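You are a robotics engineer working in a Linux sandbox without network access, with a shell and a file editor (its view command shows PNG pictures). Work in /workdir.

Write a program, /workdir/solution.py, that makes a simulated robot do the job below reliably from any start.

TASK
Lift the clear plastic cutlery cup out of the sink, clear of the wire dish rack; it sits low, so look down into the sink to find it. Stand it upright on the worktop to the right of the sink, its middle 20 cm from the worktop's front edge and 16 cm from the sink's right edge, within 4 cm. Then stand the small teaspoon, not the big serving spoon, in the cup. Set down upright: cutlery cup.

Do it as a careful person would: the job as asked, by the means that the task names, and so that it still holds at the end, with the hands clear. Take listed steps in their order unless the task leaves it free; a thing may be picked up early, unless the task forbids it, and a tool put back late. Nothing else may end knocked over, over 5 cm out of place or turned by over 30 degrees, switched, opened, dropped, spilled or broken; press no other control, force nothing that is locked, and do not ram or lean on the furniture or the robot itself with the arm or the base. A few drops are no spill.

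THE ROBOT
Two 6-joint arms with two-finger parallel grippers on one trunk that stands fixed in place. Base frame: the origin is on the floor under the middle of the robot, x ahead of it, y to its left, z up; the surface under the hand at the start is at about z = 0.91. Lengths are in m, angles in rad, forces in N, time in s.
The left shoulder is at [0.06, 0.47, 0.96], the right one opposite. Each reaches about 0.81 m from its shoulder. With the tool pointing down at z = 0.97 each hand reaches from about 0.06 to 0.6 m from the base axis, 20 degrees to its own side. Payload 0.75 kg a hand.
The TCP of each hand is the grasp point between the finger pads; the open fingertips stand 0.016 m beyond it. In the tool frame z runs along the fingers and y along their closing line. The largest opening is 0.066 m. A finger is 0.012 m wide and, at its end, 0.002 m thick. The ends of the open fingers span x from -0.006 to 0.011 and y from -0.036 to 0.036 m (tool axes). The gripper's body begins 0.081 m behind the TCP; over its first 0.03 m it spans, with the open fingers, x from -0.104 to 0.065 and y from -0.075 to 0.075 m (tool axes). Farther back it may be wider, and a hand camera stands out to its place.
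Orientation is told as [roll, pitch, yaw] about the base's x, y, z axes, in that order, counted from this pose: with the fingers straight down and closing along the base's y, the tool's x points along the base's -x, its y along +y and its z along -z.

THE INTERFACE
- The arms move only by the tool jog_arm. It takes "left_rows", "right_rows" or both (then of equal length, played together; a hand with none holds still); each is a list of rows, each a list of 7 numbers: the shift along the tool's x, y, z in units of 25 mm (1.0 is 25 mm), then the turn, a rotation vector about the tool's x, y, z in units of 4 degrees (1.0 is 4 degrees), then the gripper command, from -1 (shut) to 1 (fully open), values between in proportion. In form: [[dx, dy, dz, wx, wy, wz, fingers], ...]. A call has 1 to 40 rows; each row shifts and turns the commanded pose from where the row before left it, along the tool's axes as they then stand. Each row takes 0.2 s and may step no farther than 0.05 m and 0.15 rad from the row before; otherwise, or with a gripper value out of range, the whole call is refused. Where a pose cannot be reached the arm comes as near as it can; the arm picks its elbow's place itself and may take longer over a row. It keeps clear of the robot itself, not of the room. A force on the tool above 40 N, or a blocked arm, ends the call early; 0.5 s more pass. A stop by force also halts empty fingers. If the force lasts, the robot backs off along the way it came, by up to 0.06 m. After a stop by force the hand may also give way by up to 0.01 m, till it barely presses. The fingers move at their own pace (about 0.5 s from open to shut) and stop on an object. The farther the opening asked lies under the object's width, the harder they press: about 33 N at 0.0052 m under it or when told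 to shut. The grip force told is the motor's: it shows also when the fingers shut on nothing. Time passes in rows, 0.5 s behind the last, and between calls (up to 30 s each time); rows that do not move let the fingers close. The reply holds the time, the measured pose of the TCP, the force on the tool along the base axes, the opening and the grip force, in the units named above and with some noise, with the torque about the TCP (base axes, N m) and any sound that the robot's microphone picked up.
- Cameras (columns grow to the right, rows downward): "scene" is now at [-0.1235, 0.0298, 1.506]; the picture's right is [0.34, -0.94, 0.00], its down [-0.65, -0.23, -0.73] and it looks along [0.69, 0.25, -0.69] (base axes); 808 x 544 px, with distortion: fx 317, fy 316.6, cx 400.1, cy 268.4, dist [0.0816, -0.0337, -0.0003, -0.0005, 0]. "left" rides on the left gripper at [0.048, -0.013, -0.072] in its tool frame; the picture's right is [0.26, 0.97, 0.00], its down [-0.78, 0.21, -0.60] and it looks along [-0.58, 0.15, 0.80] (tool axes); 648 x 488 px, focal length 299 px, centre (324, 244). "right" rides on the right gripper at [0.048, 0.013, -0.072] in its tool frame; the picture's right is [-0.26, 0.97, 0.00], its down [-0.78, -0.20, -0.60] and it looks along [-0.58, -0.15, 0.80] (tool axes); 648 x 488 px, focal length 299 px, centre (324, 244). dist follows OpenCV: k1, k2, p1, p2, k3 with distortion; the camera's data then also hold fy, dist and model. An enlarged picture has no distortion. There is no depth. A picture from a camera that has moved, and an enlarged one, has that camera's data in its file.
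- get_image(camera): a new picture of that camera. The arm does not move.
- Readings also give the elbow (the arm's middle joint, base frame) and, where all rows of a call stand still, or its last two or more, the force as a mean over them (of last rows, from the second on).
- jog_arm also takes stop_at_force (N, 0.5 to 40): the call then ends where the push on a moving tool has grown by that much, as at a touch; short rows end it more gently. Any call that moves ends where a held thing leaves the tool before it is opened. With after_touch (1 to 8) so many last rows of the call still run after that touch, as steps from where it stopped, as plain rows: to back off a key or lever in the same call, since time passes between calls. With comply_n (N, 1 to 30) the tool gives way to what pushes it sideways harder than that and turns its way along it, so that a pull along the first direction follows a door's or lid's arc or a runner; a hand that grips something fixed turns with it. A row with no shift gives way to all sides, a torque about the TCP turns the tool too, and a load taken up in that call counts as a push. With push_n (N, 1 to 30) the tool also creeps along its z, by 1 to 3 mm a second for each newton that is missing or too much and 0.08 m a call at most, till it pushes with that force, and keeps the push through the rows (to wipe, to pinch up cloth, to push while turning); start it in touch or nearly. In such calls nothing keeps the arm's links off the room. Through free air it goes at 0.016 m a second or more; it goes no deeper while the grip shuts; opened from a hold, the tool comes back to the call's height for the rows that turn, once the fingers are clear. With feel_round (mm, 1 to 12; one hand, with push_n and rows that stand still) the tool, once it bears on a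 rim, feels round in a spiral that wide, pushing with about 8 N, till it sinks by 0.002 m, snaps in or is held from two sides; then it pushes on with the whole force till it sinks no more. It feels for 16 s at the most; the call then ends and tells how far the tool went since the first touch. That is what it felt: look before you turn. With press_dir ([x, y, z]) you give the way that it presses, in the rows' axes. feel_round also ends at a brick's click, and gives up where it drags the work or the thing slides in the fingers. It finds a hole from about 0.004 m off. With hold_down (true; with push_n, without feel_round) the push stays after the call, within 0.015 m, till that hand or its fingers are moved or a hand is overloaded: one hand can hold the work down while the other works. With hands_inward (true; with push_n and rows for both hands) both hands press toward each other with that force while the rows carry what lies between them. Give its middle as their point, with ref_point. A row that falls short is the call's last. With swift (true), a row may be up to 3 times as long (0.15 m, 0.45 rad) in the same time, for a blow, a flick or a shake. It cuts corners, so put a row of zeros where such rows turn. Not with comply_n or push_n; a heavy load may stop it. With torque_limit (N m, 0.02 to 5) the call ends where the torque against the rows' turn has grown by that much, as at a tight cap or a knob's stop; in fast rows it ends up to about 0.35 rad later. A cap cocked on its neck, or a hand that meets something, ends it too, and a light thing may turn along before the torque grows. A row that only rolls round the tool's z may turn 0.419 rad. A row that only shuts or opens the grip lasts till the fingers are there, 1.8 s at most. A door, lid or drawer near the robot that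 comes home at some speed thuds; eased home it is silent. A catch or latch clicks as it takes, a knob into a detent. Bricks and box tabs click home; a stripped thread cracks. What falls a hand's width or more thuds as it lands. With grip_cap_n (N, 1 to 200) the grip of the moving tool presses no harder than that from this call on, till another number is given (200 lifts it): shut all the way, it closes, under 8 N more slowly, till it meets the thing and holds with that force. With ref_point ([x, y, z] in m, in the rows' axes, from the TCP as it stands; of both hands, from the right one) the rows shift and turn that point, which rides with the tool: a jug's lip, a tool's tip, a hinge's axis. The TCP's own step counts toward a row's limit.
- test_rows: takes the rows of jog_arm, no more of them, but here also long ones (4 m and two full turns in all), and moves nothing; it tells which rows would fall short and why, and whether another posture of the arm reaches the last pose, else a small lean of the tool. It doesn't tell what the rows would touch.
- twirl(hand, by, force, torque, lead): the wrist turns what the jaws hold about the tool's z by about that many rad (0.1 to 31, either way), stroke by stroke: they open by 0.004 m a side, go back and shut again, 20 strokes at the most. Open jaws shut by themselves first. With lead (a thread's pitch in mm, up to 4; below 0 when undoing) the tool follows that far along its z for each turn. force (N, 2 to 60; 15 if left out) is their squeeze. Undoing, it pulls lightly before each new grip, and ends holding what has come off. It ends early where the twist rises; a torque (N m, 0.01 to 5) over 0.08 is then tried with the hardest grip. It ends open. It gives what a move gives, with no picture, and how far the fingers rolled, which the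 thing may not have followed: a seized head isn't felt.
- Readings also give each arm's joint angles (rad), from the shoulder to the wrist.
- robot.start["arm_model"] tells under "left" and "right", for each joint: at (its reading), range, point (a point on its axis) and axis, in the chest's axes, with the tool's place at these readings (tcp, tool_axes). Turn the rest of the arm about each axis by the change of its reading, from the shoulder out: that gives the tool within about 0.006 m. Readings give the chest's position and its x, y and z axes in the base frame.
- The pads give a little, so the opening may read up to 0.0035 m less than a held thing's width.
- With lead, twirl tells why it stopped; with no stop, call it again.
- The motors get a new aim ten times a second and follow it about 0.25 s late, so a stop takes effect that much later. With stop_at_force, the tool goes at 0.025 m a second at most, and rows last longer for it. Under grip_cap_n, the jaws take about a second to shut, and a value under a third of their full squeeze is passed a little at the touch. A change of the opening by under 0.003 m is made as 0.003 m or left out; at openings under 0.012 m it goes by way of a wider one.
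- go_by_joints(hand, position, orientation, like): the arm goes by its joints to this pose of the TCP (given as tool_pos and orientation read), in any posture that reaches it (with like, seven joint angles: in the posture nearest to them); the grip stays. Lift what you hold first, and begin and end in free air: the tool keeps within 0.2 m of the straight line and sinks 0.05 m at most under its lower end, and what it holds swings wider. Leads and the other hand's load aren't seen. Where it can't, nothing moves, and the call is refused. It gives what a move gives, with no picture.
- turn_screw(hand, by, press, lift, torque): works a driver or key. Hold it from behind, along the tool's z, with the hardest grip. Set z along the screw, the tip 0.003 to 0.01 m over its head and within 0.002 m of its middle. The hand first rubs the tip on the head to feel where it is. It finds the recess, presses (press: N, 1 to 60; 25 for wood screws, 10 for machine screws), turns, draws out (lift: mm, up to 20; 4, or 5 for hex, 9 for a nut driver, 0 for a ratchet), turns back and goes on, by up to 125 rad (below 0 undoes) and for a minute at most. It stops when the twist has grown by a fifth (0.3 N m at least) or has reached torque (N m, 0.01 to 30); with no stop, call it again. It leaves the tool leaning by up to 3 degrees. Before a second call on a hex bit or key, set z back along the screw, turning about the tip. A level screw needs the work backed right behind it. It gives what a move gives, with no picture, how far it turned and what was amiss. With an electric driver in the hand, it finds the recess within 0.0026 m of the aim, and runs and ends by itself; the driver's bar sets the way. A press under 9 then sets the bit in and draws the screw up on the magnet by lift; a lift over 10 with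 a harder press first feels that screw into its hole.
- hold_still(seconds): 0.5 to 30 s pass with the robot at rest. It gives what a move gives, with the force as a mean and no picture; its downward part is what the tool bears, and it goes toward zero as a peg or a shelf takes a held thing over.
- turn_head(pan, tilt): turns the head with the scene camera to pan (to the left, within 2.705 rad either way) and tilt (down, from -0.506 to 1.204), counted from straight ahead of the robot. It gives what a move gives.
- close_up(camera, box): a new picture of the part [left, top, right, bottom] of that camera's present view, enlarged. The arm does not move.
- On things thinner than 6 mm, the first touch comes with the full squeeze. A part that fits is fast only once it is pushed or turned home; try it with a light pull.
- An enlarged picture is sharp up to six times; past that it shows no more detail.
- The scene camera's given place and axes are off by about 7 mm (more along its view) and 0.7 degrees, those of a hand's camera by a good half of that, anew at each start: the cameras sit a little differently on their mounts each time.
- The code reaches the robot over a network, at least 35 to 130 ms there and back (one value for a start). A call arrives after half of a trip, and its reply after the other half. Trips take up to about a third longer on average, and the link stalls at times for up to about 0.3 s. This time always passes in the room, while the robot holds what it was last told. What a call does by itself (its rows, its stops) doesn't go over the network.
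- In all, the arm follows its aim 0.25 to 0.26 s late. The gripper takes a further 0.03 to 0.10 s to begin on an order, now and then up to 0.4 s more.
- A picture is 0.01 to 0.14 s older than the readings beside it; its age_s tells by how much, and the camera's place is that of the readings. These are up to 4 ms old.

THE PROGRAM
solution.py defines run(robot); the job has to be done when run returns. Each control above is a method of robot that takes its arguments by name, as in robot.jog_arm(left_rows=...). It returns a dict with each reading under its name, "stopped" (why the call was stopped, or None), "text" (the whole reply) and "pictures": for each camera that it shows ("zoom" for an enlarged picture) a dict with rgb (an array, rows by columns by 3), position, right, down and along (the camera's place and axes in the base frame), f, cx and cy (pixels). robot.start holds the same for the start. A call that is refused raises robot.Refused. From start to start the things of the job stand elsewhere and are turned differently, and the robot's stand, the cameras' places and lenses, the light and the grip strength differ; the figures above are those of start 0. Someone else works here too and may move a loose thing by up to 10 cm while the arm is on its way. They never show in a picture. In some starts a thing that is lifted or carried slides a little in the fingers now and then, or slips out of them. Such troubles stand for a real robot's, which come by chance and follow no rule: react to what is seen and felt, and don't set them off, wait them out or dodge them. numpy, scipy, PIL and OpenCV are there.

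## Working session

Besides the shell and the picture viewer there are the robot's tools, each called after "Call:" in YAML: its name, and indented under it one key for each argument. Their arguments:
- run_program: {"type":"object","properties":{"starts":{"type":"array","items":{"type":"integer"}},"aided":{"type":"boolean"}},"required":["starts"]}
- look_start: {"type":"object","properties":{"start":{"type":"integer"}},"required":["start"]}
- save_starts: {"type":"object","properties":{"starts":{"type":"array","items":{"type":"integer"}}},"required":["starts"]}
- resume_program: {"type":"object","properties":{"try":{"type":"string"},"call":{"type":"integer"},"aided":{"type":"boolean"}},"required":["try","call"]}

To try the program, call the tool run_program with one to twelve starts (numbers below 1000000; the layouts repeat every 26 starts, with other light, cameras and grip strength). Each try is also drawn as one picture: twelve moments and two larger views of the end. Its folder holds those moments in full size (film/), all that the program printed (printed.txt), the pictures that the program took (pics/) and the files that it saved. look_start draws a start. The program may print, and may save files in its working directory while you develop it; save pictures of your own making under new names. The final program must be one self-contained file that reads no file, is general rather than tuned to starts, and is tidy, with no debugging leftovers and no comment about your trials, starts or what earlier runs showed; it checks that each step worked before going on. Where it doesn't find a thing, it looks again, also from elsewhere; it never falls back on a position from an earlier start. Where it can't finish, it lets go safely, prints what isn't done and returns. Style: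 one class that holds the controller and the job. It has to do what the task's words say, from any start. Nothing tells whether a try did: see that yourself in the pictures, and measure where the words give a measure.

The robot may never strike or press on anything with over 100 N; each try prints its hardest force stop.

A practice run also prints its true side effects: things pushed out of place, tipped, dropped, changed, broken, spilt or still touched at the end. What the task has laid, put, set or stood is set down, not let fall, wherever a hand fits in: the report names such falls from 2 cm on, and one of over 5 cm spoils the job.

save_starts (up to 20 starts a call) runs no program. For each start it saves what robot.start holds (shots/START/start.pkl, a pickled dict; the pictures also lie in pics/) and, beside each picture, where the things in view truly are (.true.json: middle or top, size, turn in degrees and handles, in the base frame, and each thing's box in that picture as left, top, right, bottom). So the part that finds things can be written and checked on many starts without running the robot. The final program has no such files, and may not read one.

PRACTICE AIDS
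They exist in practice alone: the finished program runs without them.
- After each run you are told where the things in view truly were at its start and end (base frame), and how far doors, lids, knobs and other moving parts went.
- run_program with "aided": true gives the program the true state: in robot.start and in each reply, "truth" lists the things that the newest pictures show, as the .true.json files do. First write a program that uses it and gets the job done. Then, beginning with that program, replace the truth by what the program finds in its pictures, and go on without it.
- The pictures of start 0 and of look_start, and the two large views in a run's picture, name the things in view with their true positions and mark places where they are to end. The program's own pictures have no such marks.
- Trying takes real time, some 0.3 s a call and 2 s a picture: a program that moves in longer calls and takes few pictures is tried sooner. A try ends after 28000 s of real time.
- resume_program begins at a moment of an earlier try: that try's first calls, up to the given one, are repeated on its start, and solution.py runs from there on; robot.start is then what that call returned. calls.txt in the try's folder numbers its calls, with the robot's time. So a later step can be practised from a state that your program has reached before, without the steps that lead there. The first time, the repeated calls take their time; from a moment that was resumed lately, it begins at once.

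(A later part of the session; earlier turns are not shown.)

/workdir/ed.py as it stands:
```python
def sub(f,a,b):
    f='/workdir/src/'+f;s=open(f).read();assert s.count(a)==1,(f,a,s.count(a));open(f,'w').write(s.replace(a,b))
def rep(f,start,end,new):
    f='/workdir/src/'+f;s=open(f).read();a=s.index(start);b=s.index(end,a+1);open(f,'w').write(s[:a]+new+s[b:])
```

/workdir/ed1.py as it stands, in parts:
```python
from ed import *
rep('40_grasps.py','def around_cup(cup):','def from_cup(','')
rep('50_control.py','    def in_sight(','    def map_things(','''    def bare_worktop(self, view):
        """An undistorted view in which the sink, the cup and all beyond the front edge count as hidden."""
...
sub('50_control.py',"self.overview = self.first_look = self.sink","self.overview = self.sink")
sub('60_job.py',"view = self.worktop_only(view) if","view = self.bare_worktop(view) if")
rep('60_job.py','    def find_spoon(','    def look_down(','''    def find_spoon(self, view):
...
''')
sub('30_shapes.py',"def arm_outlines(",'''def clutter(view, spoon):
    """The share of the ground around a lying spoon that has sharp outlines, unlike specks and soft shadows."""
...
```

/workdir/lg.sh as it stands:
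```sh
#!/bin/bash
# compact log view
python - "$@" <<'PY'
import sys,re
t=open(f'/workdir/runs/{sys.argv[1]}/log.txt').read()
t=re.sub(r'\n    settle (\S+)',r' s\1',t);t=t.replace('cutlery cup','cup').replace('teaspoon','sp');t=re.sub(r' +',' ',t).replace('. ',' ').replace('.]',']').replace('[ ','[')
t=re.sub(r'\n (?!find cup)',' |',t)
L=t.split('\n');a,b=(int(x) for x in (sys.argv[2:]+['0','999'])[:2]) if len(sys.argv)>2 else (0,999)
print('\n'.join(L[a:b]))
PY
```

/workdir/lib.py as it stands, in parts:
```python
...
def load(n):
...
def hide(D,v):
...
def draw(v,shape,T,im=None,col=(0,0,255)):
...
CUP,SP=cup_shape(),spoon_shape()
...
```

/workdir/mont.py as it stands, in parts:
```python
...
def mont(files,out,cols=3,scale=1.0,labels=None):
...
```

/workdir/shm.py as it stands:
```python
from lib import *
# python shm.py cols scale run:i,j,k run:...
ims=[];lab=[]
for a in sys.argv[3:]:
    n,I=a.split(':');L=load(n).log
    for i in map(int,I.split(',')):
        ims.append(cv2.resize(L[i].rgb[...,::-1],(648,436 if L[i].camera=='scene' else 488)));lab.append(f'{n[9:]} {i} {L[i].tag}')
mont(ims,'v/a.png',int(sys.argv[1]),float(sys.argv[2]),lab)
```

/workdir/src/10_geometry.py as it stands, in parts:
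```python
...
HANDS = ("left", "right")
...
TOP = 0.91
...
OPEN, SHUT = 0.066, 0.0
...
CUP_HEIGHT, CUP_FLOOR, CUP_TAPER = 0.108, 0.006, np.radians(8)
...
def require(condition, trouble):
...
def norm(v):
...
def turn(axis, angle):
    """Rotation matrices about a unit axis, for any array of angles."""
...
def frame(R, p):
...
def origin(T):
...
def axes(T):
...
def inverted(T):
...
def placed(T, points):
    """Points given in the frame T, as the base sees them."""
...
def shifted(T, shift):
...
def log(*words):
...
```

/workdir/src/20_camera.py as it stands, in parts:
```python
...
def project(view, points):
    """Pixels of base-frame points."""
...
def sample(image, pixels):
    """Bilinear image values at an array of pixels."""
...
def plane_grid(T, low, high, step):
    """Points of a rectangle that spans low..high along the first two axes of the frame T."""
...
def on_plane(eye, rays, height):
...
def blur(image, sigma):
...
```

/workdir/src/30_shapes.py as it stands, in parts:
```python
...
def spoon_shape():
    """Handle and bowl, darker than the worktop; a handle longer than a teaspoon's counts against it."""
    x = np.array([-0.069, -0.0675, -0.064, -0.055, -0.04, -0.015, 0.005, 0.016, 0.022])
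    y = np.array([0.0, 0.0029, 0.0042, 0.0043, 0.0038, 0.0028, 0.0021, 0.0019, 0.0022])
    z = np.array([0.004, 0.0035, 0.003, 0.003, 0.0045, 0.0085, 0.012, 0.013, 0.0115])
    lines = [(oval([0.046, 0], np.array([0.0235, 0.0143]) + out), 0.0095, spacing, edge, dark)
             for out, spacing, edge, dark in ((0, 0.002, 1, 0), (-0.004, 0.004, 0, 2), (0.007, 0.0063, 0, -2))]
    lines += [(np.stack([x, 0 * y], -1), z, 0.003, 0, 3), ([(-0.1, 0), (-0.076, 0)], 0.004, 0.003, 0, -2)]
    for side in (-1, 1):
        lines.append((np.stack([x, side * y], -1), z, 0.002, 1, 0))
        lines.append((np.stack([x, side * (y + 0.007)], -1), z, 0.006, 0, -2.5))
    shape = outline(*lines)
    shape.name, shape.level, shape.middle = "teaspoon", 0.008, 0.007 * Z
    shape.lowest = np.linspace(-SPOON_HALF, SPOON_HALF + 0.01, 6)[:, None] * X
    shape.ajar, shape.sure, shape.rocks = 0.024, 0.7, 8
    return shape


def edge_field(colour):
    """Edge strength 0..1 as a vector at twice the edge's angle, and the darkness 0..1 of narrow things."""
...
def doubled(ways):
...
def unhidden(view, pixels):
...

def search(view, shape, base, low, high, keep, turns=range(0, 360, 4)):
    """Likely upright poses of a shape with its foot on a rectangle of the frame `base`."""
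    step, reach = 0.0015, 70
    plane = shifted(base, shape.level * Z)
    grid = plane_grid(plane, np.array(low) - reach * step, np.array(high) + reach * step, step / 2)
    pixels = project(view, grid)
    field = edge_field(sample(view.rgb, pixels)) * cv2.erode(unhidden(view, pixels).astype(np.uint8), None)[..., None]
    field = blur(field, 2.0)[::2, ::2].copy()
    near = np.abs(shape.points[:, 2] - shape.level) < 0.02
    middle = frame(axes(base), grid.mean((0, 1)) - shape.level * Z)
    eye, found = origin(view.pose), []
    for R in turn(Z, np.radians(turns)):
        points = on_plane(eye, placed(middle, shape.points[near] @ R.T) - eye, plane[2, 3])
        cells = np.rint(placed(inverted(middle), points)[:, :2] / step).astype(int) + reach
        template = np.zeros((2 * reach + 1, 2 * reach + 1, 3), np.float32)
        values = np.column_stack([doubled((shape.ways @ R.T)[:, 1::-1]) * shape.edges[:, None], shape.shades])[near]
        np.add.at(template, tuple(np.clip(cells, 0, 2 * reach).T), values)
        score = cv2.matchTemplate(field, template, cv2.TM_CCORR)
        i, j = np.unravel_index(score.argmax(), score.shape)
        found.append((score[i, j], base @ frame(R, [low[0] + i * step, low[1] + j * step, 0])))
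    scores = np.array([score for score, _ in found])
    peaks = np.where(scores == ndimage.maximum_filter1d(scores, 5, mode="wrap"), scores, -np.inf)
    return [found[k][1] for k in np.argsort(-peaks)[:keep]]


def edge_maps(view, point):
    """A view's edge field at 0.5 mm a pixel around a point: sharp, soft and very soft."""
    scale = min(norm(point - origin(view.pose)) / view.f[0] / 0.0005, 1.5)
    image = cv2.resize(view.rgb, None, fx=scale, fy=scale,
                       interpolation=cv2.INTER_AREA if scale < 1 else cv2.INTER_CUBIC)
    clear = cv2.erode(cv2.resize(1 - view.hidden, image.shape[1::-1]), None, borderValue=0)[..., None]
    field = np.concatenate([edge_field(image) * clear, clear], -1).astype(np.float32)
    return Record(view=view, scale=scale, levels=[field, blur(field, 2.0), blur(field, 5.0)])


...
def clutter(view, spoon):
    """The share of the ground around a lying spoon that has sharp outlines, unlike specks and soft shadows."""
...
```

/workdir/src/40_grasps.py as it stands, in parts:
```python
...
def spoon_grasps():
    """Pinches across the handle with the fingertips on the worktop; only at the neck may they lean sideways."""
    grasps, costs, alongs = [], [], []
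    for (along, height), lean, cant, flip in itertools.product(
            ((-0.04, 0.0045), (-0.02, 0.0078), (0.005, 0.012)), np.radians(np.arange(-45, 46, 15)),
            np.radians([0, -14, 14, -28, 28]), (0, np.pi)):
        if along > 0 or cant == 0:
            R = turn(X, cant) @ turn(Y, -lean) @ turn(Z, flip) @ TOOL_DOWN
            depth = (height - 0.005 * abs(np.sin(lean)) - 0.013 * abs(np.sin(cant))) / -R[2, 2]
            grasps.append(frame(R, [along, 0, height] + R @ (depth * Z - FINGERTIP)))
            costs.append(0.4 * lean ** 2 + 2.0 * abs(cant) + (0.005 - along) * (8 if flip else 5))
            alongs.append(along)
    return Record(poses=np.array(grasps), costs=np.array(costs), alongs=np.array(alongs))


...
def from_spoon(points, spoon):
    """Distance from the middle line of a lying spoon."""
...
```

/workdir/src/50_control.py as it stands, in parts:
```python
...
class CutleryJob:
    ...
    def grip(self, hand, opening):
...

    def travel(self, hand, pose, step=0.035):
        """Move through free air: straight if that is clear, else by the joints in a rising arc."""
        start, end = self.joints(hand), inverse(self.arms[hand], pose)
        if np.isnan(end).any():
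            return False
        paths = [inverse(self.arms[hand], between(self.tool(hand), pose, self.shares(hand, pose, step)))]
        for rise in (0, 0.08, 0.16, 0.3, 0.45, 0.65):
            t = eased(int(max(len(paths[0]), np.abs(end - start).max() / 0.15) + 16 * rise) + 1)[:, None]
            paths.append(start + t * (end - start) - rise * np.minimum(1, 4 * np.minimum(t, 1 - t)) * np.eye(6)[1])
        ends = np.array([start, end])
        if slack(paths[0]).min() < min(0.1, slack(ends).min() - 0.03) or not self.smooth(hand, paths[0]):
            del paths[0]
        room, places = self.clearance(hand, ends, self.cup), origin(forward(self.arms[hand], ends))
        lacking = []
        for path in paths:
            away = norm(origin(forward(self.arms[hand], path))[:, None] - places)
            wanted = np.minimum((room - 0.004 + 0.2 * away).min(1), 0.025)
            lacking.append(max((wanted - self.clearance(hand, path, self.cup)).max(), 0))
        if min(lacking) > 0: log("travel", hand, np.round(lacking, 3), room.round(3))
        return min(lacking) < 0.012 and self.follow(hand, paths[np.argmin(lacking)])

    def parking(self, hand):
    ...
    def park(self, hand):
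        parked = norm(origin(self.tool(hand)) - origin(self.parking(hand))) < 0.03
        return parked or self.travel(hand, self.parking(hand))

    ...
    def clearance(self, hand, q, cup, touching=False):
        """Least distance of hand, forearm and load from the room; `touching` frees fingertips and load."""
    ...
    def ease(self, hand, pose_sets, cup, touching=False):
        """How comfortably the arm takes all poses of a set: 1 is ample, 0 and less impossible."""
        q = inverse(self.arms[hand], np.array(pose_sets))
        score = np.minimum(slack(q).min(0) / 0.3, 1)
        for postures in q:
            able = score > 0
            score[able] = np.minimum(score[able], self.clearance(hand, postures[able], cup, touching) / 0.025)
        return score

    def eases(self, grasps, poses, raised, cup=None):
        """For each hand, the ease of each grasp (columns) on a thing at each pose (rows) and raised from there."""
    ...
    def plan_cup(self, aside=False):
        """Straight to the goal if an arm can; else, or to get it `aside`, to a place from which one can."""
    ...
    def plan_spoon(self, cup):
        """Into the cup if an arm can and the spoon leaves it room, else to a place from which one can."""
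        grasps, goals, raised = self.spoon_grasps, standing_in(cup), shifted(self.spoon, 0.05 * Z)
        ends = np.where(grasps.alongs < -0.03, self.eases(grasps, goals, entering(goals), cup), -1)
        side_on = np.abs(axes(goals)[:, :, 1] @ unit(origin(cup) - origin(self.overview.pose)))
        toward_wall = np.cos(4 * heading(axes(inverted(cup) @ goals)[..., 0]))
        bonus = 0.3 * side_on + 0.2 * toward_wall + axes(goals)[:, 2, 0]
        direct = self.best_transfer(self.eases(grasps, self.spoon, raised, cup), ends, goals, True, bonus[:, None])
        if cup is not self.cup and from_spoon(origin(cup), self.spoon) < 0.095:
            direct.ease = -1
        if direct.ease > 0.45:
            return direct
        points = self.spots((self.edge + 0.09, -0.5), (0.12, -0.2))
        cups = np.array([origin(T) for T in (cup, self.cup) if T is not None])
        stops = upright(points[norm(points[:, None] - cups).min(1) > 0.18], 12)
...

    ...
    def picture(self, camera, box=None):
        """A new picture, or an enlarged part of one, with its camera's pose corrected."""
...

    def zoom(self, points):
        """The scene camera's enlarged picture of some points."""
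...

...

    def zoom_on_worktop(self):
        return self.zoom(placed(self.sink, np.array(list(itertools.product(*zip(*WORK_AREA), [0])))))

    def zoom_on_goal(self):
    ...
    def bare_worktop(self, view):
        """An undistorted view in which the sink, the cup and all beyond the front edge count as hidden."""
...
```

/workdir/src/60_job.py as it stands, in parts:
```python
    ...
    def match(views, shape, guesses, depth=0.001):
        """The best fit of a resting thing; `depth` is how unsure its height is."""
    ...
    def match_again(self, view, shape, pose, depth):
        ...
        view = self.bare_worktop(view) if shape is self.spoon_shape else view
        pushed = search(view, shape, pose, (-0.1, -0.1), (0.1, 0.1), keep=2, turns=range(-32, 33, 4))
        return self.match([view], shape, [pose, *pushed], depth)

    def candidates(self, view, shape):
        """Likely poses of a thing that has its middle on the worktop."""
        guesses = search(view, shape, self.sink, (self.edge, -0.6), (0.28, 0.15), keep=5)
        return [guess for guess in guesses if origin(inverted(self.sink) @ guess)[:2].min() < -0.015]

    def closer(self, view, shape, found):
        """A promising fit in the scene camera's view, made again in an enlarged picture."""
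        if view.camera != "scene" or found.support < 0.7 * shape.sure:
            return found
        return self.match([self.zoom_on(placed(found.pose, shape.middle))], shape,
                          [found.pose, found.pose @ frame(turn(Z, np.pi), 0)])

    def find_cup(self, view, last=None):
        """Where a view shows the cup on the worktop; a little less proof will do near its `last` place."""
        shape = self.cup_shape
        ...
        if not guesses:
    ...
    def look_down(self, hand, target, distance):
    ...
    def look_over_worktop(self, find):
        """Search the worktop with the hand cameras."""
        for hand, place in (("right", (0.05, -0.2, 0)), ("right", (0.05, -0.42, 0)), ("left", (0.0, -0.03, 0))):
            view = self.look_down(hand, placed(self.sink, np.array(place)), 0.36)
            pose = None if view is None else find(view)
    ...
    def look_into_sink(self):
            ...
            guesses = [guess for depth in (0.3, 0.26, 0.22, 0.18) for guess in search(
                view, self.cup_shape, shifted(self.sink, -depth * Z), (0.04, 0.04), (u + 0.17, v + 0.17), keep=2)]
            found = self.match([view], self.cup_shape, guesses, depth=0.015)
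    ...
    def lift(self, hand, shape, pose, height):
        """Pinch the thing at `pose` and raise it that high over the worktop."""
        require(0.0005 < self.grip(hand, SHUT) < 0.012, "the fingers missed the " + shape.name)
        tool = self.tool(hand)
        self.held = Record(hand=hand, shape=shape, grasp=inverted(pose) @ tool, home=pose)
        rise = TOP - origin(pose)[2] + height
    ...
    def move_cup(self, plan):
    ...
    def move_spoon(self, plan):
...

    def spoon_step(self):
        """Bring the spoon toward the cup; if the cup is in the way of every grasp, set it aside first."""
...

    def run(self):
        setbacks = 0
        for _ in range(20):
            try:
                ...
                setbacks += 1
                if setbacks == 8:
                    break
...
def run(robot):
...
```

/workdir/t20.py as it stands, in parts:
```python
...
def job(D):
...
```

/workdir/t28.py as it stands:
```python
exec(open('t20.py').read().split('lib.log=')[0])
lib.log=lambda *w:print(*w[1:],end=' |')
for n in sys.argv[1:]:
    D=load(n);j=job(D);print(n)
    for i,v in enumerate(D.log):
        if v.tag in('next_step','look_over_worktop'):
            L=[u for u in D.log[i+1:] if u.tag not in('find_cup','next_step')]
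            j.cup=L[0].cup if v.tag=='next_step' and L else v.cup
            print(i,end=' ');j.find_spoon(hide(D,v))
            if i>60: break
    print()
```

```bash
cd /workdir && python shm.py 3 0.8 018_start292:37,46,47,48,55,61; ./lg.sh 018_start292 | cut -c1-330 | tail -22
```

```text
STOPPED stopped in row 3 (right hand): the held thing left the tool; the commanded pose is now the measured one
SETBACK the sp did not come up
 find cup scene 0.48 [0.445 -0.176 0.911] 168 |stands 0.51 |find sp scene 0.63 0.56 [0.587 -0.557 0.909] 123 |find sp right 0.84 0.44 [0.58 -0.505 0.911] -99 |find sp right 0.74 0.41 [0.57 -0.509 0.91 ] -86 |find sp left 0.68 0.02 [0.636 -0.302 0.91 ] 128
SETBACK the sp is not to be seen
 find cup scene 0.47 [0.446 -0.176 0.911] 168 |stands 0.51 |find sp scene 0.71 0.58 [0.581 -0.504 0.912] 86 |find sp right 0.80 0.37 [0.58 -0.493 0.91 ] 80 |find sp right 0.72 0.43 [0.57 -0.509 0.91 ] -86 |find sp left 0.75 0.02 [0.635 -0.302 0.91 ] 127
CUP right 1.00 False 38 [0.344 -0.425 0.91 ] t 348 |hover 0.57 0.90 [-4 1 -1 1 -1 0] |shut 0.0014 |held cup 0.39 0.57 [1 -1 3 0 0 -0] |carry 1.00 0 |held cup 0.46 1.27 [-5 6 -12 4 1 0] |carry 1.00 0 s-0.6 s-0.9 s-0.3 s-0.8 s0.0 s0.3 s1.8 s3.3 |down [1.4 -0.5 1.1]
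 find cup scene 0.52 [0.34 -0.421 0.913] 0 |find sp scene 1.02 0.47 [0.556 -0.291 0.912] -163 |find sp right 0.80 0.32 [0.577 -0.512 0.91 ] 98 |find sp right 0.72 0.48 [0.574 -0.523 0.91 ] -83 |find sp left 0.69 0.33 [0.584 -0.624 0.911] 69
CUP right 1.00 True 38 [0.453 -0.184 0.91 ] t 431 |hover 0.60 0.91 [5 -2 1 1 -1 -0] |shut 0.0014 |held cup 0.46 1.19 [-2 -1 3 0 1 0] |carry 1.00 0 |held cup 0.40 0.75 [-2 -4 -5 -1 0 -0] |carry 0.96 0 s0.8 s2.1 s4.2 |down [0.1 -2.6 7.5]
 find cup scene 0.49 [0.444 -0.191 0.911] 137 |stands 0.57 |find sp scene 0.73 0.58 [0.581 -0.504 0.912] 87 |find sp right 0.81 0.39 [0.581 -0.494 0.91 ] 79 |find sp right 0.74 0.53 [0.575 -0.522 0.91 ] -81 |find sp left 0.54 0.08 [0.508 -0.214 0.91 ] -49
SETBACK the sp is not to be seen
 find cup scene 0.49 [0.444 -0.191 0.911] 137 |stands 0.57 |find sp scene 0.69 0.57 [0.58 -0.503 0.91 ] 87 |find sp right 0.82 0.39 [0.581 -0.493 0.91 ] 79 |find sp right 0.72 0.41 [0.57 -0.508 0.91 ] -86 |find sp left 0.79 0.03 [0.634 -0.291 0.912] 124
CUP right 1.00 False 38 [0.344 -0.425 0.91 ] t 538 |hover 0.57 0.91 [-5 -2 -0 1 -1 0] |shut 0.0014 |held cup 0.45 0.72 [-2 -1 -1 0 1 -0] |carry 1.00 0 |held cup 0.46 1.20 [1 3 0 1 1 0] |carry 1.00 0 s0.8 s0.9 s0.2 s0.2 s1.1 s2.5 s4.0 s4.8 |down [0.7 0.2 0.6]
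 find cup scene 0.53 [0.339 -0.421 0.913] 1 |find sp scene 1.01 0.47 [0.557 -0.291 0.912] -162 |find sp right 0.79 0.35 [0.58 -0.494 0.91 ] 80 |find sp right 0.68 0.40 [0.572 -0.509 0.91 ] -88 |find sp left 0.64 0.47 [0.558 -0.273 0.91 ] -153
CUP right 1.00 True 38 [0.453 -0.184 0.91 ] t 614 |hover 0.61 0.92 [4 -3 1 0 -1 -1] |shut 0.0014 |held cup 0.45 1.16 [-3 -1 3 -0 1 -0] |carry 0.97 0 |held cup 0.37 0.75 [-0 -6 -5 -2 0 0] |carry 0.66 0 s-2.7 s-0.8 s-2.9 s-2.4 s-1.5 s-0.7 s0.5 s1.8 |down [-1.6 1.3 -0.4]
 find cup scene 0.49 [0.443 -0.188 0.911] 139 |stands 0.61 |find sp scene 0.71 0.56 [0.582 -0.499 0.911] 84 |find sp right 0.81 0.39 [0.583 -0.487 0.91 ] 81 |find sp right 0.71 0.42 [0.571 -0.509 0.91 ] -88 |find sp left 0.75 0.00 [0.631 -0.495 0.91 ] 141
SPOON right 0.32 False 64 [[0.0, -0.469, -0.883], [0.009, 0.004, 0.02]] [0.464 -0.494 0.91 ] t 689 |hover 0.56 0.82 [-9 21 0 5 14 130]
SETBACK no way to the sp
 find cup scene 0.49 [0.442 -0.188 0.911] 139 |stands 0.60 |find sp scene 0.69 0.56 [0.58 -0.503 0.91 ] 86 |find sp right 0.79 0.32 [0.576 -0.513 0.91 ] 98 |find sp right 0.70 0.45 [0.576 -0.516 0.91 ] 102 |find sp left 0.70 0.29 [0.631 -0.374 0.911] 84
SETBACK the sp is not to be seen
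 find cup scene 0.49 [0.442 -0.188 0.912] 139 |stands 0.61 |find sp scene 0.69 0.57 [0.58 -0.505 0.911] -98 |find sp right 0.79 0.38 [0.581 -0.494 0.91 ] 79 |find sp right 0.73 0.49 [0.577 -0.516 0.911] 102 |find sp left 0.54 0.06 [0.499 -0.209 0.91 ] -53
SETBACK the sp is not to be seen
```

View /workdir/v/a.png

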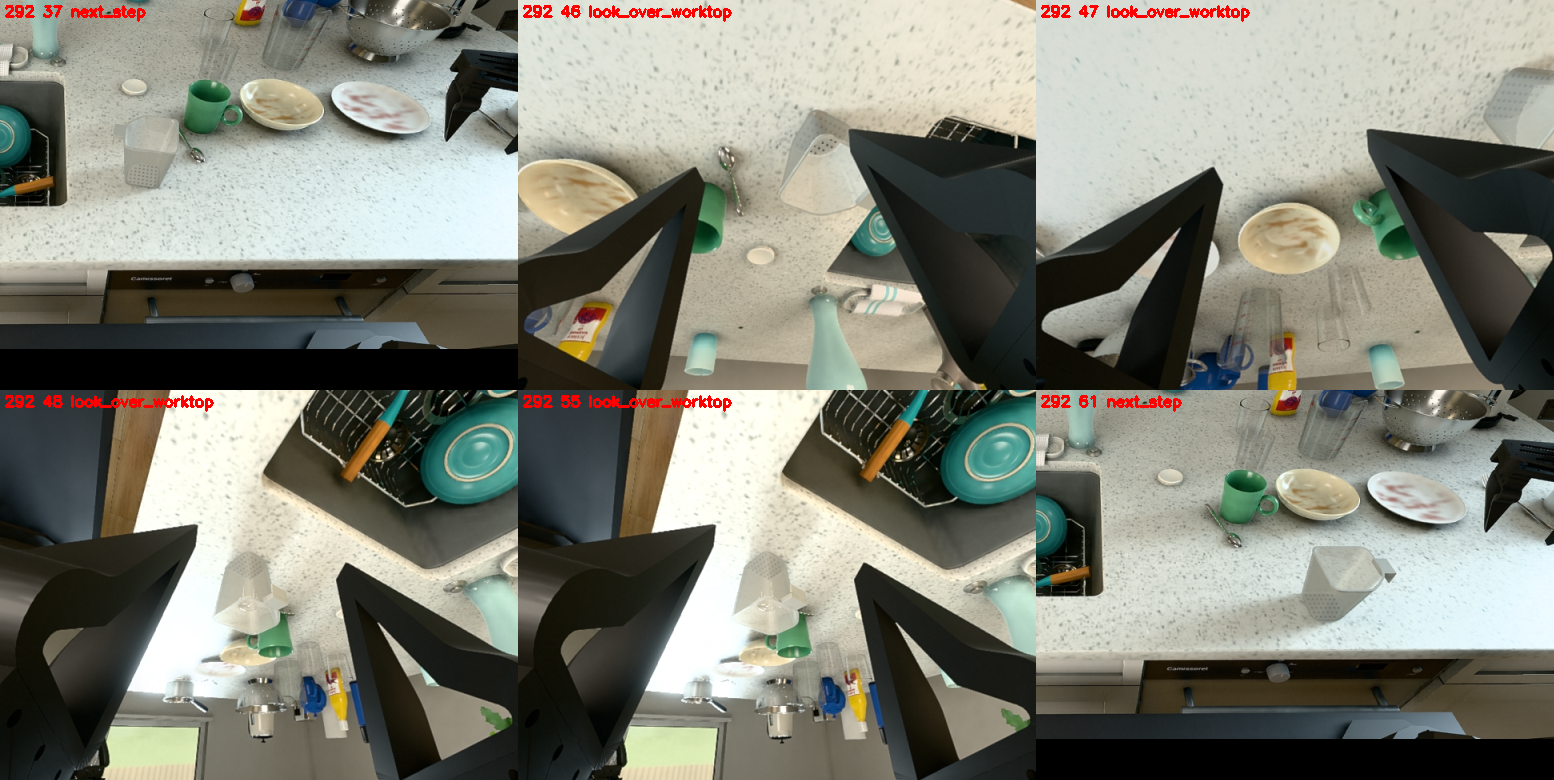

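```bash
cd /workdir && cat > ed2.py <<'E'
from ed import *
rep('30_shapes.py','def search(','def edge_maps(','''def search(view, shape, base, low, high, keep, turns=range(0, 360, 4)):
    """The likeliest upright poses of a shape with its foot on a rectangle of the frame `base`, and their scores."""
    step, reach = 0.0015, 70
    plane = shifted(base, shape.level * Z)
    grid = plane_grid(plane, np.array(low) - reach * step, np.array(high) + reach * step, step / 2)
    pixels = project(view, grid)
    field = edge_field(sample(view.rgb, pixels)) * cv2.erode(unhidden(view, pixels).astype(np.uint8), None)[..., None]
    field = blur(field, 2.0)[::2, ::2].copy()
    near = np.abs(shape.points[:, 2] - shape.level) < 0.02
    middle = frame(axes(base), grid.mean((0, 1)) - shape.level * Z)
    eye, headings, scores = origin(view.pose), turn(Z, np.radians(turns)), []
    for R in headings:
        points = on_plane(eye, placed(middle, shape.points[near] @ R.T) - eye, plane[2, 3])
        cells = np.rint(placed(inverted(middle), points)[:, :2] / step).astype(int) + reach
        template = np.zeros((2 * reach + 1, 2 * reach + 1, 3), np.float32)
        values = np.column_stack([doubled((shape.ways @ R.T)[:, 1::-1]) * shape.edges[:, None], shape.shades])[near]
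        np.add.at(template, tuple(np.clip(cells, 0, 2 * reach).T), values / shape.edges.sum())
        scores.append(cv2.matchTemplate(field, template, cv2.TM_CCORR))
    scores = np.array(scores)
    peaks = np.argwhere(scores == ndimage.maximum_filter(scores, (5, 17, 17), mode="wrap"))
    k, i, j = peaks[np.argsort(-scores[tuple(peaks.T)])[:keep]].T
    return base @ frame(headings[k], np.stack([low[0] + i * step, low[1] + j * step, 0 * k], -1)), scores[k, i, j]


''')
sub('60_job.py',"pushed = search(view, shape, pose, (-0.1, -0.1), (0.1, 0.1), keep=2,","pushed, _ = search(view, shape, pose, (-0.1, -0.1), (0.1, 0.1), keep=3,")
sub('60_job.py',"(u + 0.17, v + 0.17), keep=2)]","(u + 0.17, v + 0.17), keep=3)[0]]")
rep('60_job.py','    def candidates(','    def closer(','''    def candidates(self, view, shape):
        """Likely poses of a thing that has its middle on the worktop, and isn't far from a hand camera."""
        guesses, scores = search(view, shape, self.sink, (self.edge, -0.6), (0.28, 0.15), keep=120)
        valid = origin(inverted(self.sink) @ guesses)[:, :2].min(1) < -0.015
        if view.camera in HANDS:
            valid &= norm(origin(guesses) - origin(view.pose)) < 0.55
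        if shape is self.spoon_shape:
            scores = scores - 2 * np.array([clutter(view, guess) for guess in guesses])
        return list(guesses[valid][np.argsort(-scores[valid])[:6]])

''')
E
python ed2.py; time python t28.py 018_start292 021_start339 021_start340 | sed 's/  */ /g'
```

```text
018_start292
11 scene 1.37 0.03 [ 0.45 -0.249 0.91 ] 154 |15 scene 1.14 0.02 [ 0.466 -0.383 0.911] 97 |24 scene 1.13 0.01 [ 0.467 -0.383 0.911] 97 |32 scene 1.13 0.02 [ 0.466 -0.383 0.911] 97 |37 scene 0.47 0.02 [ 0.454 -0.31 0.91 ] 18 |42 scene 0.70 0.13 [ 0.557 -0.3 0.91 ] -177 |46 right 0.71 0.07 [ 0.558 -0.286 0.91 ] -155 |47 right 0.77 0.14 [ 0.574 -0.522 0.91 ] -82 |48 left 0.18 0.00 [ 0.602 -0.15 0.91 ] 136 |49 scene 0.72 0.13 [ 0.558 -0.3 0.91 ] -177 |53 right 0.80 0.11 [ 0.58 -0.493 0.91 ] 80 |54 right 0.72 0.13 [ 0.57 -0.509 0.91 ] -86 |55 left 0.21 0.00 [ 0.433 -0.054 0.91 ] 167 |61 scene 0.92 0.08 [ 0.555 -0.289 0.911] -162 |
021_start339
11 scene 1.18 0.05 [ 0.551 -0.095 0.91 ] 105 |14 right 1.37 0.05 [ 0.552 -0.093 0.91 ] 106 |15 right 0.73 0.22 [ 0.579 -0.428 0.911] 113 |16 left 1.24 0.04 [ 0.553 -0.096 0.91 ] 107 |23 scene 1.17 0.05 [ 0.551 -0.094 0.91 ] 106 |27 right 1.41 0.05 [ 0.551 -0.093 0.91 ] 107 |28 right 0.63 0.21 [ 0.585 -0.427 0.91 ] 109 |29 left 1.19 0.05 [ 0.552 -0.096 0.91 ] 107 |35 scene 0.29 0.00 [ 0.391 -0.029 0.91 ] 99 |39 scene 0.51 0.10 [ 0.591 -0.133 0.91 ] -141 |43 scene 0.31 0.00 [ 0.561 -0.03 0.91 ] -45 |47 scene 0.26 0.01 [ 0.367 -0.028 0.91 ] -165 |51 scene 0.46 0.08 [ 0.566 -0.099 0.91 ] 88 |55 scene 1.17 0.07 [ 0.551 -0.095 0.91 ] 105 |59 scene 1.08 0.10 [ 0.552 -0.096 0.91 ] 106 |63 scene 1.13 0.07 [ 0.551 -0.094 0.91 ] 105 |
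021_start340
11 scene 1.07 0.01 [ 0.559 -0.151 0.91 ] -29 |15 scene 0.93 0.02 [ 0.645 -0.127 0.911] -23 |24 scene 0.89 0.03 [ 0.645 -0.127 0.911] -23 |32 scene 0.60 0.10 [ 0.61 -0.295 0.91 ] -121 |35 right 0.59 0.01 [ 0.646 -0.133 0.91 ] -14 |36 right 0.74 0.18 [ 0.629 -0.439 0.911] 82 |37 left 1.13 0.03 [ 0.647 -0.126 0.91 ] -23 |43 scene 0.93 0.03 [ 0.645 -0.127 0.911] -23 |51 scene 0.28 0.00 [ 0.582 -0.077 0.91 ] 175 |55 right 0.54 0.00 [ 0.644 -0.133 0.911] -15 |56 right 0.74 0.18 [ 0.645 -0.516 0.91 ] 137 |57 left 1.09 0.03 [ 0.646 -0.126 0.91 ] -23 |63 scene 0.93 0.02 [ 0.645 -0.127 0.911] -23 |
real	2m20.178s
user	2m17.097s
sys	0m3.718s
```

```bash
cd /workdir && cat > t29.py <<'E'
exec(open('t20.py').read().split('lib.log=')[0])
ims=[];lab=[]
for n,I,T in(('018_start292',(37,42,46,53,61),frame(turn(Z,np.radians(-162)),[.555,-.289,TOP])),('021_start340',(32,35,55),frame(turn(Z,np.radians(-23)),[.646,-.126,TOP]))):
  D=load(n);j=job(D)
  for i in I:
    v=D.log[i];L=[u for u in D.log[i+1:] if u.tag not in('find_cup','next_step')];j.cup=L[0].cup if v.tag=='next_step' else v.cup
    w=j.bare_worktop(hide(D,v));f=j.match([w],SP,[T]);c=project(w,origin(T)).astype(int)
    im=draw(w,SP,None);im=im[max(c[1]-70,0):c[1]+70,max(c[0]-70,0):c[0]+70]
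    ims.append(cv2.resize(im,(350,350),interpolation=cv2.INTER_CUBIC));lab.append('%d s%.2f v%.2f c%.2f'%(i,f.support,f.visible,clutter(w,f.pose)))
mont(ims,'v.png',4,1,lab)
E
python t29.py
```

```text
(no output)
```

View /workdir/v.png

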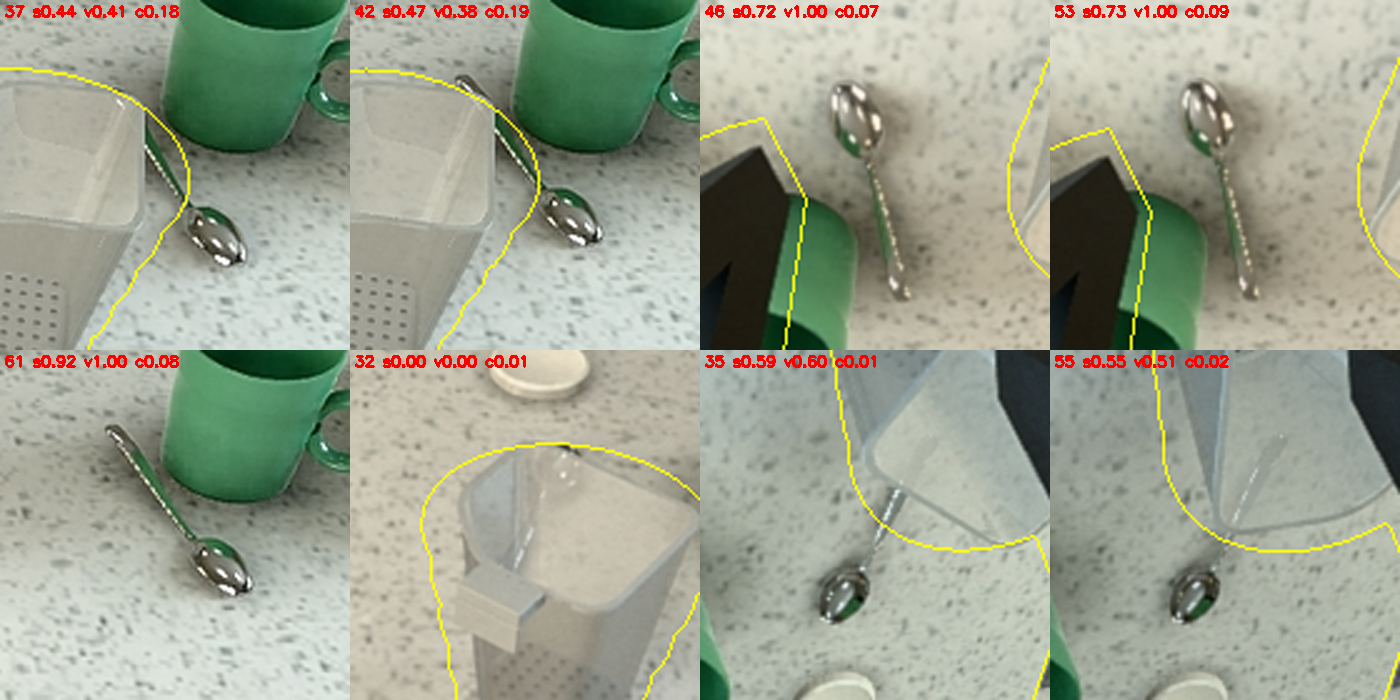

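```bash
cd /workdir; python - <<'E'
import cv2,glob,json,numpy as np
from mont import mont
ims=[];lab=[]
for s in (340,342,344,348):
    F=sorted(glob.glob(f'runs/020_start{s}/pics/*.png'));k=0
    for f in F[12:]:
        if 'zoom' in f:
            m=json.load(open(f[:-3]+'json'))
            if m['f']<1000:
                im=cv2.imread(f)[90:400,60:480];ims.append(im);lab.append(f'{s} {f[-12:-9]}');k+=1
                if k=={340:3,342:9,344:5,348:3}[s]: break
mont(ims,'v.png',5,.72,lab)
E
```

```text
(no output)
```

View /workdir/v.png

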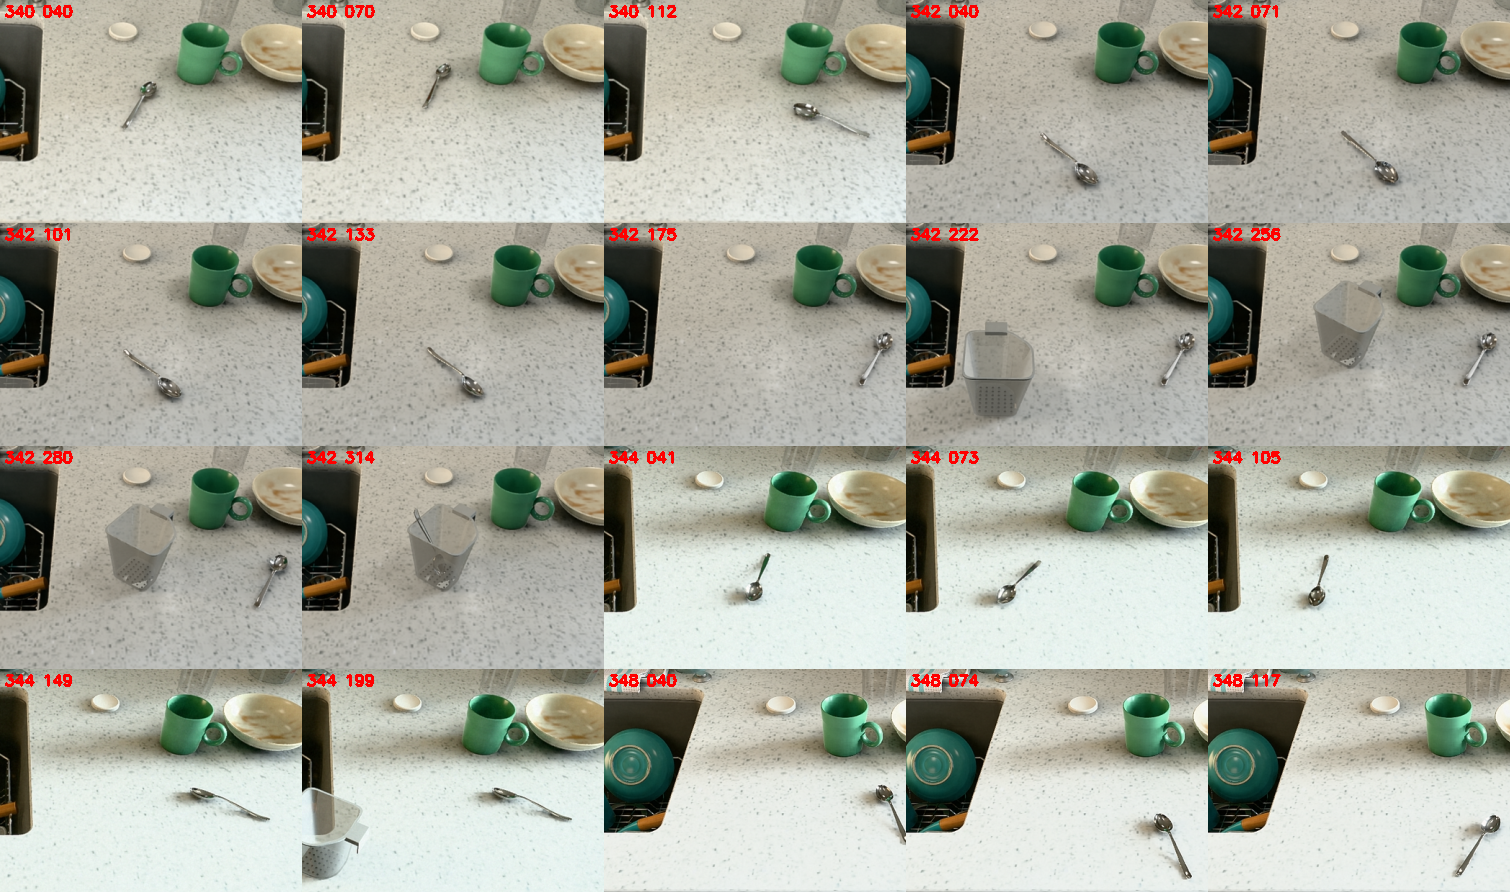

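```bash
cd /workdir && cat > ed3.py <<'E'
from ed import *
sub('30_shapes.py',"shape.ajar, shape.sure, shape.rocks = 0.024, 0.7, 8","shape.ajar, shape.sure, shape.rocks = 0.024, 0.65, 8")
sub('40_grasps.py',"np.radians([0, -14, 14, -28, 28])","np.radians([0, -14, 14, -28, 28, -40, 40])")
rep('50_control.py','    def zoom(self','    def zoom_on_worktop(','''    def zoom(self, points, view=None):
        """An enlarged picture of some points, from the camera of a view or else from the scene camera."""
        view = self.overview if view is None or view.camera == "scene" else view
        pixels = project(view, np.reshape(points, (-1, 3)))
        size = np.array(view.rgb.shape[1::-1])
        half = size * np.clip((np.ptp(pixels, axis=0) / size).max(), 1 / 6, 1) / 2
        middle = np.clip((pixels.min(0) + pixels.max(0)) / 2, half, size - half)
        return self.picture(view.camera, [int(k) for k in (*(middle - half), *(middle + half))])

    def zoom_on(self, *points, view=None):
        return self.zoom(np.array(points)[:, None] + 0.08 * np.array([X, -X, Y, -Y, Z, -Z]), view)

''')
rep('60_job.py','    def closer(','    def find_cup(','''    def closer(self, view, shape, found):
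        """A promising fit, made again in an enlarged picture."""
        if found.support < 0.7 * shape.sure:
            return found
        view = self.zoom_on(placed(found.pose, shape.middle), view=view)
        return self.match([self.bare_worktop(view) if shape is self.spoon_shape else view], shape,
                          [found.pose, found.pose @ frame(turn(Z, np.pi), 0)])

''')
sub('60_job.py','''        for hand, place in (("right", (0.05, -0.2, 0)), ("right", (0.05, -0.42, 0)), ("left", (0.0, -0.03, 0))):
            view = self.look_down(hand, placed(self.sink, np.array(place)), 0.36)''','''        for hand, u, v in (("right", 0.05, -0.2), ("left", 0.0, -0.03), ("right", 0.2, -0.2), ("right", 0.05, -0.42)):
            view = self.look_down(hand, placed(self.sink, np.array([u, v, 0])), 0.36)''')
sub('50_control.py','''            score[able] = np.minimum(score[able], self.clearance(hand, postures[able], cup, touching) / 0.025)
''','''            room = self.clearance(hand, postures[able], cup, touching)
            score[able] = np.minimum(score[able], np.where(room > 0.006, room / 0.025, 0))
''')
sub('50_control.py','''    def travel(self, hand, pose, step=0.035):
        """Move through free air: straight if that is clear, else by the joints in a rising arc."""''','''    def travel(self, hand, pose, step=0.035, squeeze=0.004):
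        """Move through free air: straight if that is clear, else by the joints in a rising arc.

        The way may lack `squeeze` of the room that is wanted around it.
        """''')
sub('50_control.py',"return min(lacking) < 0.012 and","return min(lacking) < squeeze and")
sub('50_control.py',"return parked or self.travel(hand, self.parking(hand))","return parked or self.travel(hand, self.parking(hand), squeeze=0.012)")
sub('50_control.py','''        if cup is not self.cup and from_spoon(origin(cup), self.spoon) < 0.095:
''','''        eye = origin(self.overview.pose)
        behind = on_plane(eye, placed(cup, np.linspace(0, CUP_HEIGHT, 3)[:, None] * Z) - eye, TOP)
        if cup is not self.cup and from_spoon(behind, self.spoon).min() < 0.095:
''')
sub('50_control.py','''"""Into the cup if an arm can and the spoon leaves it room, else to a place from which one can."""''','''"""Into the cup if an arm can, else to a place from which one can; never left under or behind the cup."""''')
rep('60_job.py','    def spoon_step(','    def run(','''    def cup_in_the_way(self):
        """Whether the cup may hide the spoon, or leaves the hands too little room to take it."""
        if self.spoon is None:
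            return self.cup_asides == 0
        raised = shifted(self.spoon, 0.05 * Z)
        beside, without = (self.eases(self.spoon_grasps, self.spoon, raised, cup).max() for cup in (self.cup, None))
        return self.cup_asides < 3 and beside < 0.25 and without > max(beside + 0.1, 0)

    def spoon_step(self):
        """Bring the spoon toward the cup, or first set the cup aside."""
        if self.cup_in_the_way():
            self.cup_asides += 1
            self.move_cup(self.plan_cup(aside=True))
            return
        require(self.spoon is not None, "the teaspoon is not to be seen")
        plan = self.plan_spoon(self.cup)
        require(plan.ease > 0, "no arm can take the teaspoon")
        if plan.final:
            self.empty_cup = self.zoom_on_goal()
        self.move_spoon(plan)

''')
sub('60_job.py','''        require(0.0005 < self.grip(hand, SHUT) < 0.012, "the fingers missed the " + shape.name)
        log("  shut %.4f" % self.state[hand + "_opening"])
''','''        opening = self.grip(hand, SHUT)
        log("  shut %.4f" % self.state[hand + "_opening"])
        require(0.0005 < opening < 0.012, "the fingers missed the " + shape.name)
''')
sub('60_job.py',"for _ in range(20):","for _ in range(26):")
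sub('60_job.py',"if setbacks == 8:","if setbacks == 12:")
E
sed -n 150,162p src/60_job.py; python ed3.py && python p5.py && python p7.py
```

```text
        """Take what is held over the target that suits the arm best, and return this target."""
        hand, tools, overs = self.held.hand, targets @ self.held.grasp, raised @ self.held.grasp
        ease = self.ease(hand, [tools, backed(tools, 0.07), overs], self.cup, touching=True)
        best = np.where(ease > 0, np.minimum(ease, 0.5) + preference, -9).argmax()
        log("  carry %.2f" % ease[best], best)
        require(ease[best] > 0 and self.travel(hand, overs[best], step=0.025) and self.holding(),
                "the %s did not get to its place" % self.held.shape.name)
        return targets[best]

    def carry_over(self, target, height):
        """Carry to that height over a place on the worktop, turned and drawn in as little as the arm needs."""
        angles = np.radians([0, -10, 10, -20, 20, -35, 35, -60, 60])
        inward = unit((self.arms[self.held.hand].shoulder - origin(target)) * [1, 1, 0])Traceback (most recent call last):
  File "/workdir/ed3.py", line 69, in <module>
    sub('60_job.py','''        require(0.0005 < self.grip(hand, SHUT) < 0.012, "the fingers missed the " + shape.name)
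    ~~~^^^^^^^^^^^^^^^^^^^^^^^^^^^^^^^^^^^^^^^^^^^^^^^^^^^^^^^^^^^^^^^^^^^^^^^^^^^^^^^^^^^^^^^^^^^^^^^^^^^^^^^^^^^^^^^
            log("  shut %.4f" % self.state[hand + "_opening"])
            ^^^^^^^^^^^^^^^^^^^^^^^^^^^^^^^^^^^^^^^^^^^^^^^^^^
    ...<2 lines>...
            require(0.0005 < opening < 0.012, "the fingers missed the " + shape.name)
            ^^^^^^^^^^^^^^^^^^^^^^^^^^^^^^^^^^^^^^^^^^^^^^^^^^^^^^^^^^^^^^^^^^^^^^^^^
    ''')
    ^^^^
  File "/workdir/ed.py", line 2, in sub
    f='/workdir/src/'+f;s=open(f).read();assert s.count(a)==1,(f,a,s.count(a));open(f,'w').write(s.replace(a,b))
                                                ^^^^^^^^^^^^^
AssertionError: ('/workdir/src/60_job.py', '        require(0.0005 < self.grip(hand, SHUT) < 0.012, "the fingers missed the " + shape.name)\n        log("  shut %.4f" % self.state[hand + "_opening"])\n', 0)
```

```bash
cd /workdir && python - <<'E'
from ed import *
sub('60_job.py','''        require(0.0005 < self.grip(hand, SHUT) < 0.012, "the fingers missed the " + shape.name)
''','''        opening = self.grip(hand, SHUT)
        log("  shut %.4f" % opening)
        require(0.0005 < opening < 0.012, "the fingers missed the " + shape.name)
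''')
sub('60_job.py','''        log("  shut %.4f" % self.state[hand + "_opening"])\n''','')
sub('60_job.py',"for _ in range(20):","for _ in range(26):")
sub('60_job.py',"if setbacks == 8:","if setbacks == 12:")
E
python p5.py && python p7.py; cat e7.py
```

```text
0*0.75 r0.68 L22 g11 h0|1*0.50 r0.68 L22 g11 h0|2*0.66 r0.68 L22 g11 h0|3*0.75 l0.69 L22 g10 h0|4*0.75 r0.68 L22 g11 h0|5 l0.73 L8 g10 h0|6*0.75 r0.69 L22 g10 h0|7*0.63 r0.57 L15 g8 h0|8 r0.66 L22 g11 h0|9*0.59 r0.53 L8 g8 h0|10*0.65 l0.65 L22 g11 h0|11 r0.75 L15 g10 h0|12*0.75 r0.68 L22 g11 h0|13*0.75 r0.68 L22 g11 h0|14 r0.53 L8 g8 h-15|15*0.67 r0.69 L8 g10 h0|16 r0.72 L22 g10 h-15|17 r0.57 L15 g8 h0|18*0.63 r0.57 L15 g8 h0|19 r0.56 L22 g8 h0|20 r0.57 L15 g8 h0|21 r0.69 L8 g10 h0|22 r0.53 L15 g8 h0|23*0.61 r0.57 L15 g8 h0|24*0.75 r0.68 L22 g11 h0|25 r0.51 L22 g8 h0|
1 [0. 0.] [ 0.55 -0.09] 108 109 [0.09 0.17 0.28]
2 [ 0.05 -0.05] [ 0.51 -0.11] -29 129 [0.01 0.02 0.09]
12 [0. 0.] [ 0.45 -0.32] -143 146 [0.   0.   0.01]
15 [0.05 0.05] [ 0.46 -0.17] 105 155 [0.   0.   0.02]
18 [0.1 0.1] [ 0.45 -0.21] -171 130 [0.   0.   0.02]
23 [0.1 0.1] [ 0.42 -0.12] -151 157 [0.01 0.03 0.09]
[0.004 0.008 0.02 ]


class Faulty(Dev):
    def __init__(self,robot):
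        super().__init__(robot);self.rnd=np.random.default_rng(int(robot.start['pictures']['scene']['rgb'].sum()));self.left=dict(FAULTS)
    def take(self,k):
        if self.left.get(k,0)>0: self.left[k]-=1;log('FAULT',k);return True
    def drop(self):
        h=self.held.hand;self.grip(h,0.02);self.robot.hold_still(seconds=1.0);self.grip(h,SHUT) if self.held.shape is self.spoon_shape else None
        self.state[h+'_opening']=0.0;raise RuntimeError('injected drop')
    def find_spoon(self,view):
        return None if view.camera=='scene' and self.take('blind_sp') else super().find_spoon(view)
    def check_held_spoon(self):
        if self.take('drop_sp'):
            h=self.held.hand
            for _ in range(20):
                a=self.rnd.uniform(0,6.283);d=self.rnd.uniform(.075,.11)*np.array([np.cos(a),np.sin(a),0])
                if self.ease(h,[shifted(self.tool(h),d-.02*Z)[None]],self.cup)[0]>.3: break
            log('  at',d.round(3));self.move(h,shifted(self.tool(h),d));self.move(h,shifted(self.tool(h),-.02*Z));self.drop()
        super().check_held_spoon()
    def lift(self,hand,shape,pose,height):
        if shape is self.cup_shape and origin(pose)[2]<.8 and self.take('drop_cup'):
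            up=self.rnd.uniform(*UP);log('  up %.3f'%up);super().lift(hand,shape,pose,origin(pose)[2]-TOP+up);self.drop()
        super().lift(hand,shape,pose,height)
Dev=Faulty
```

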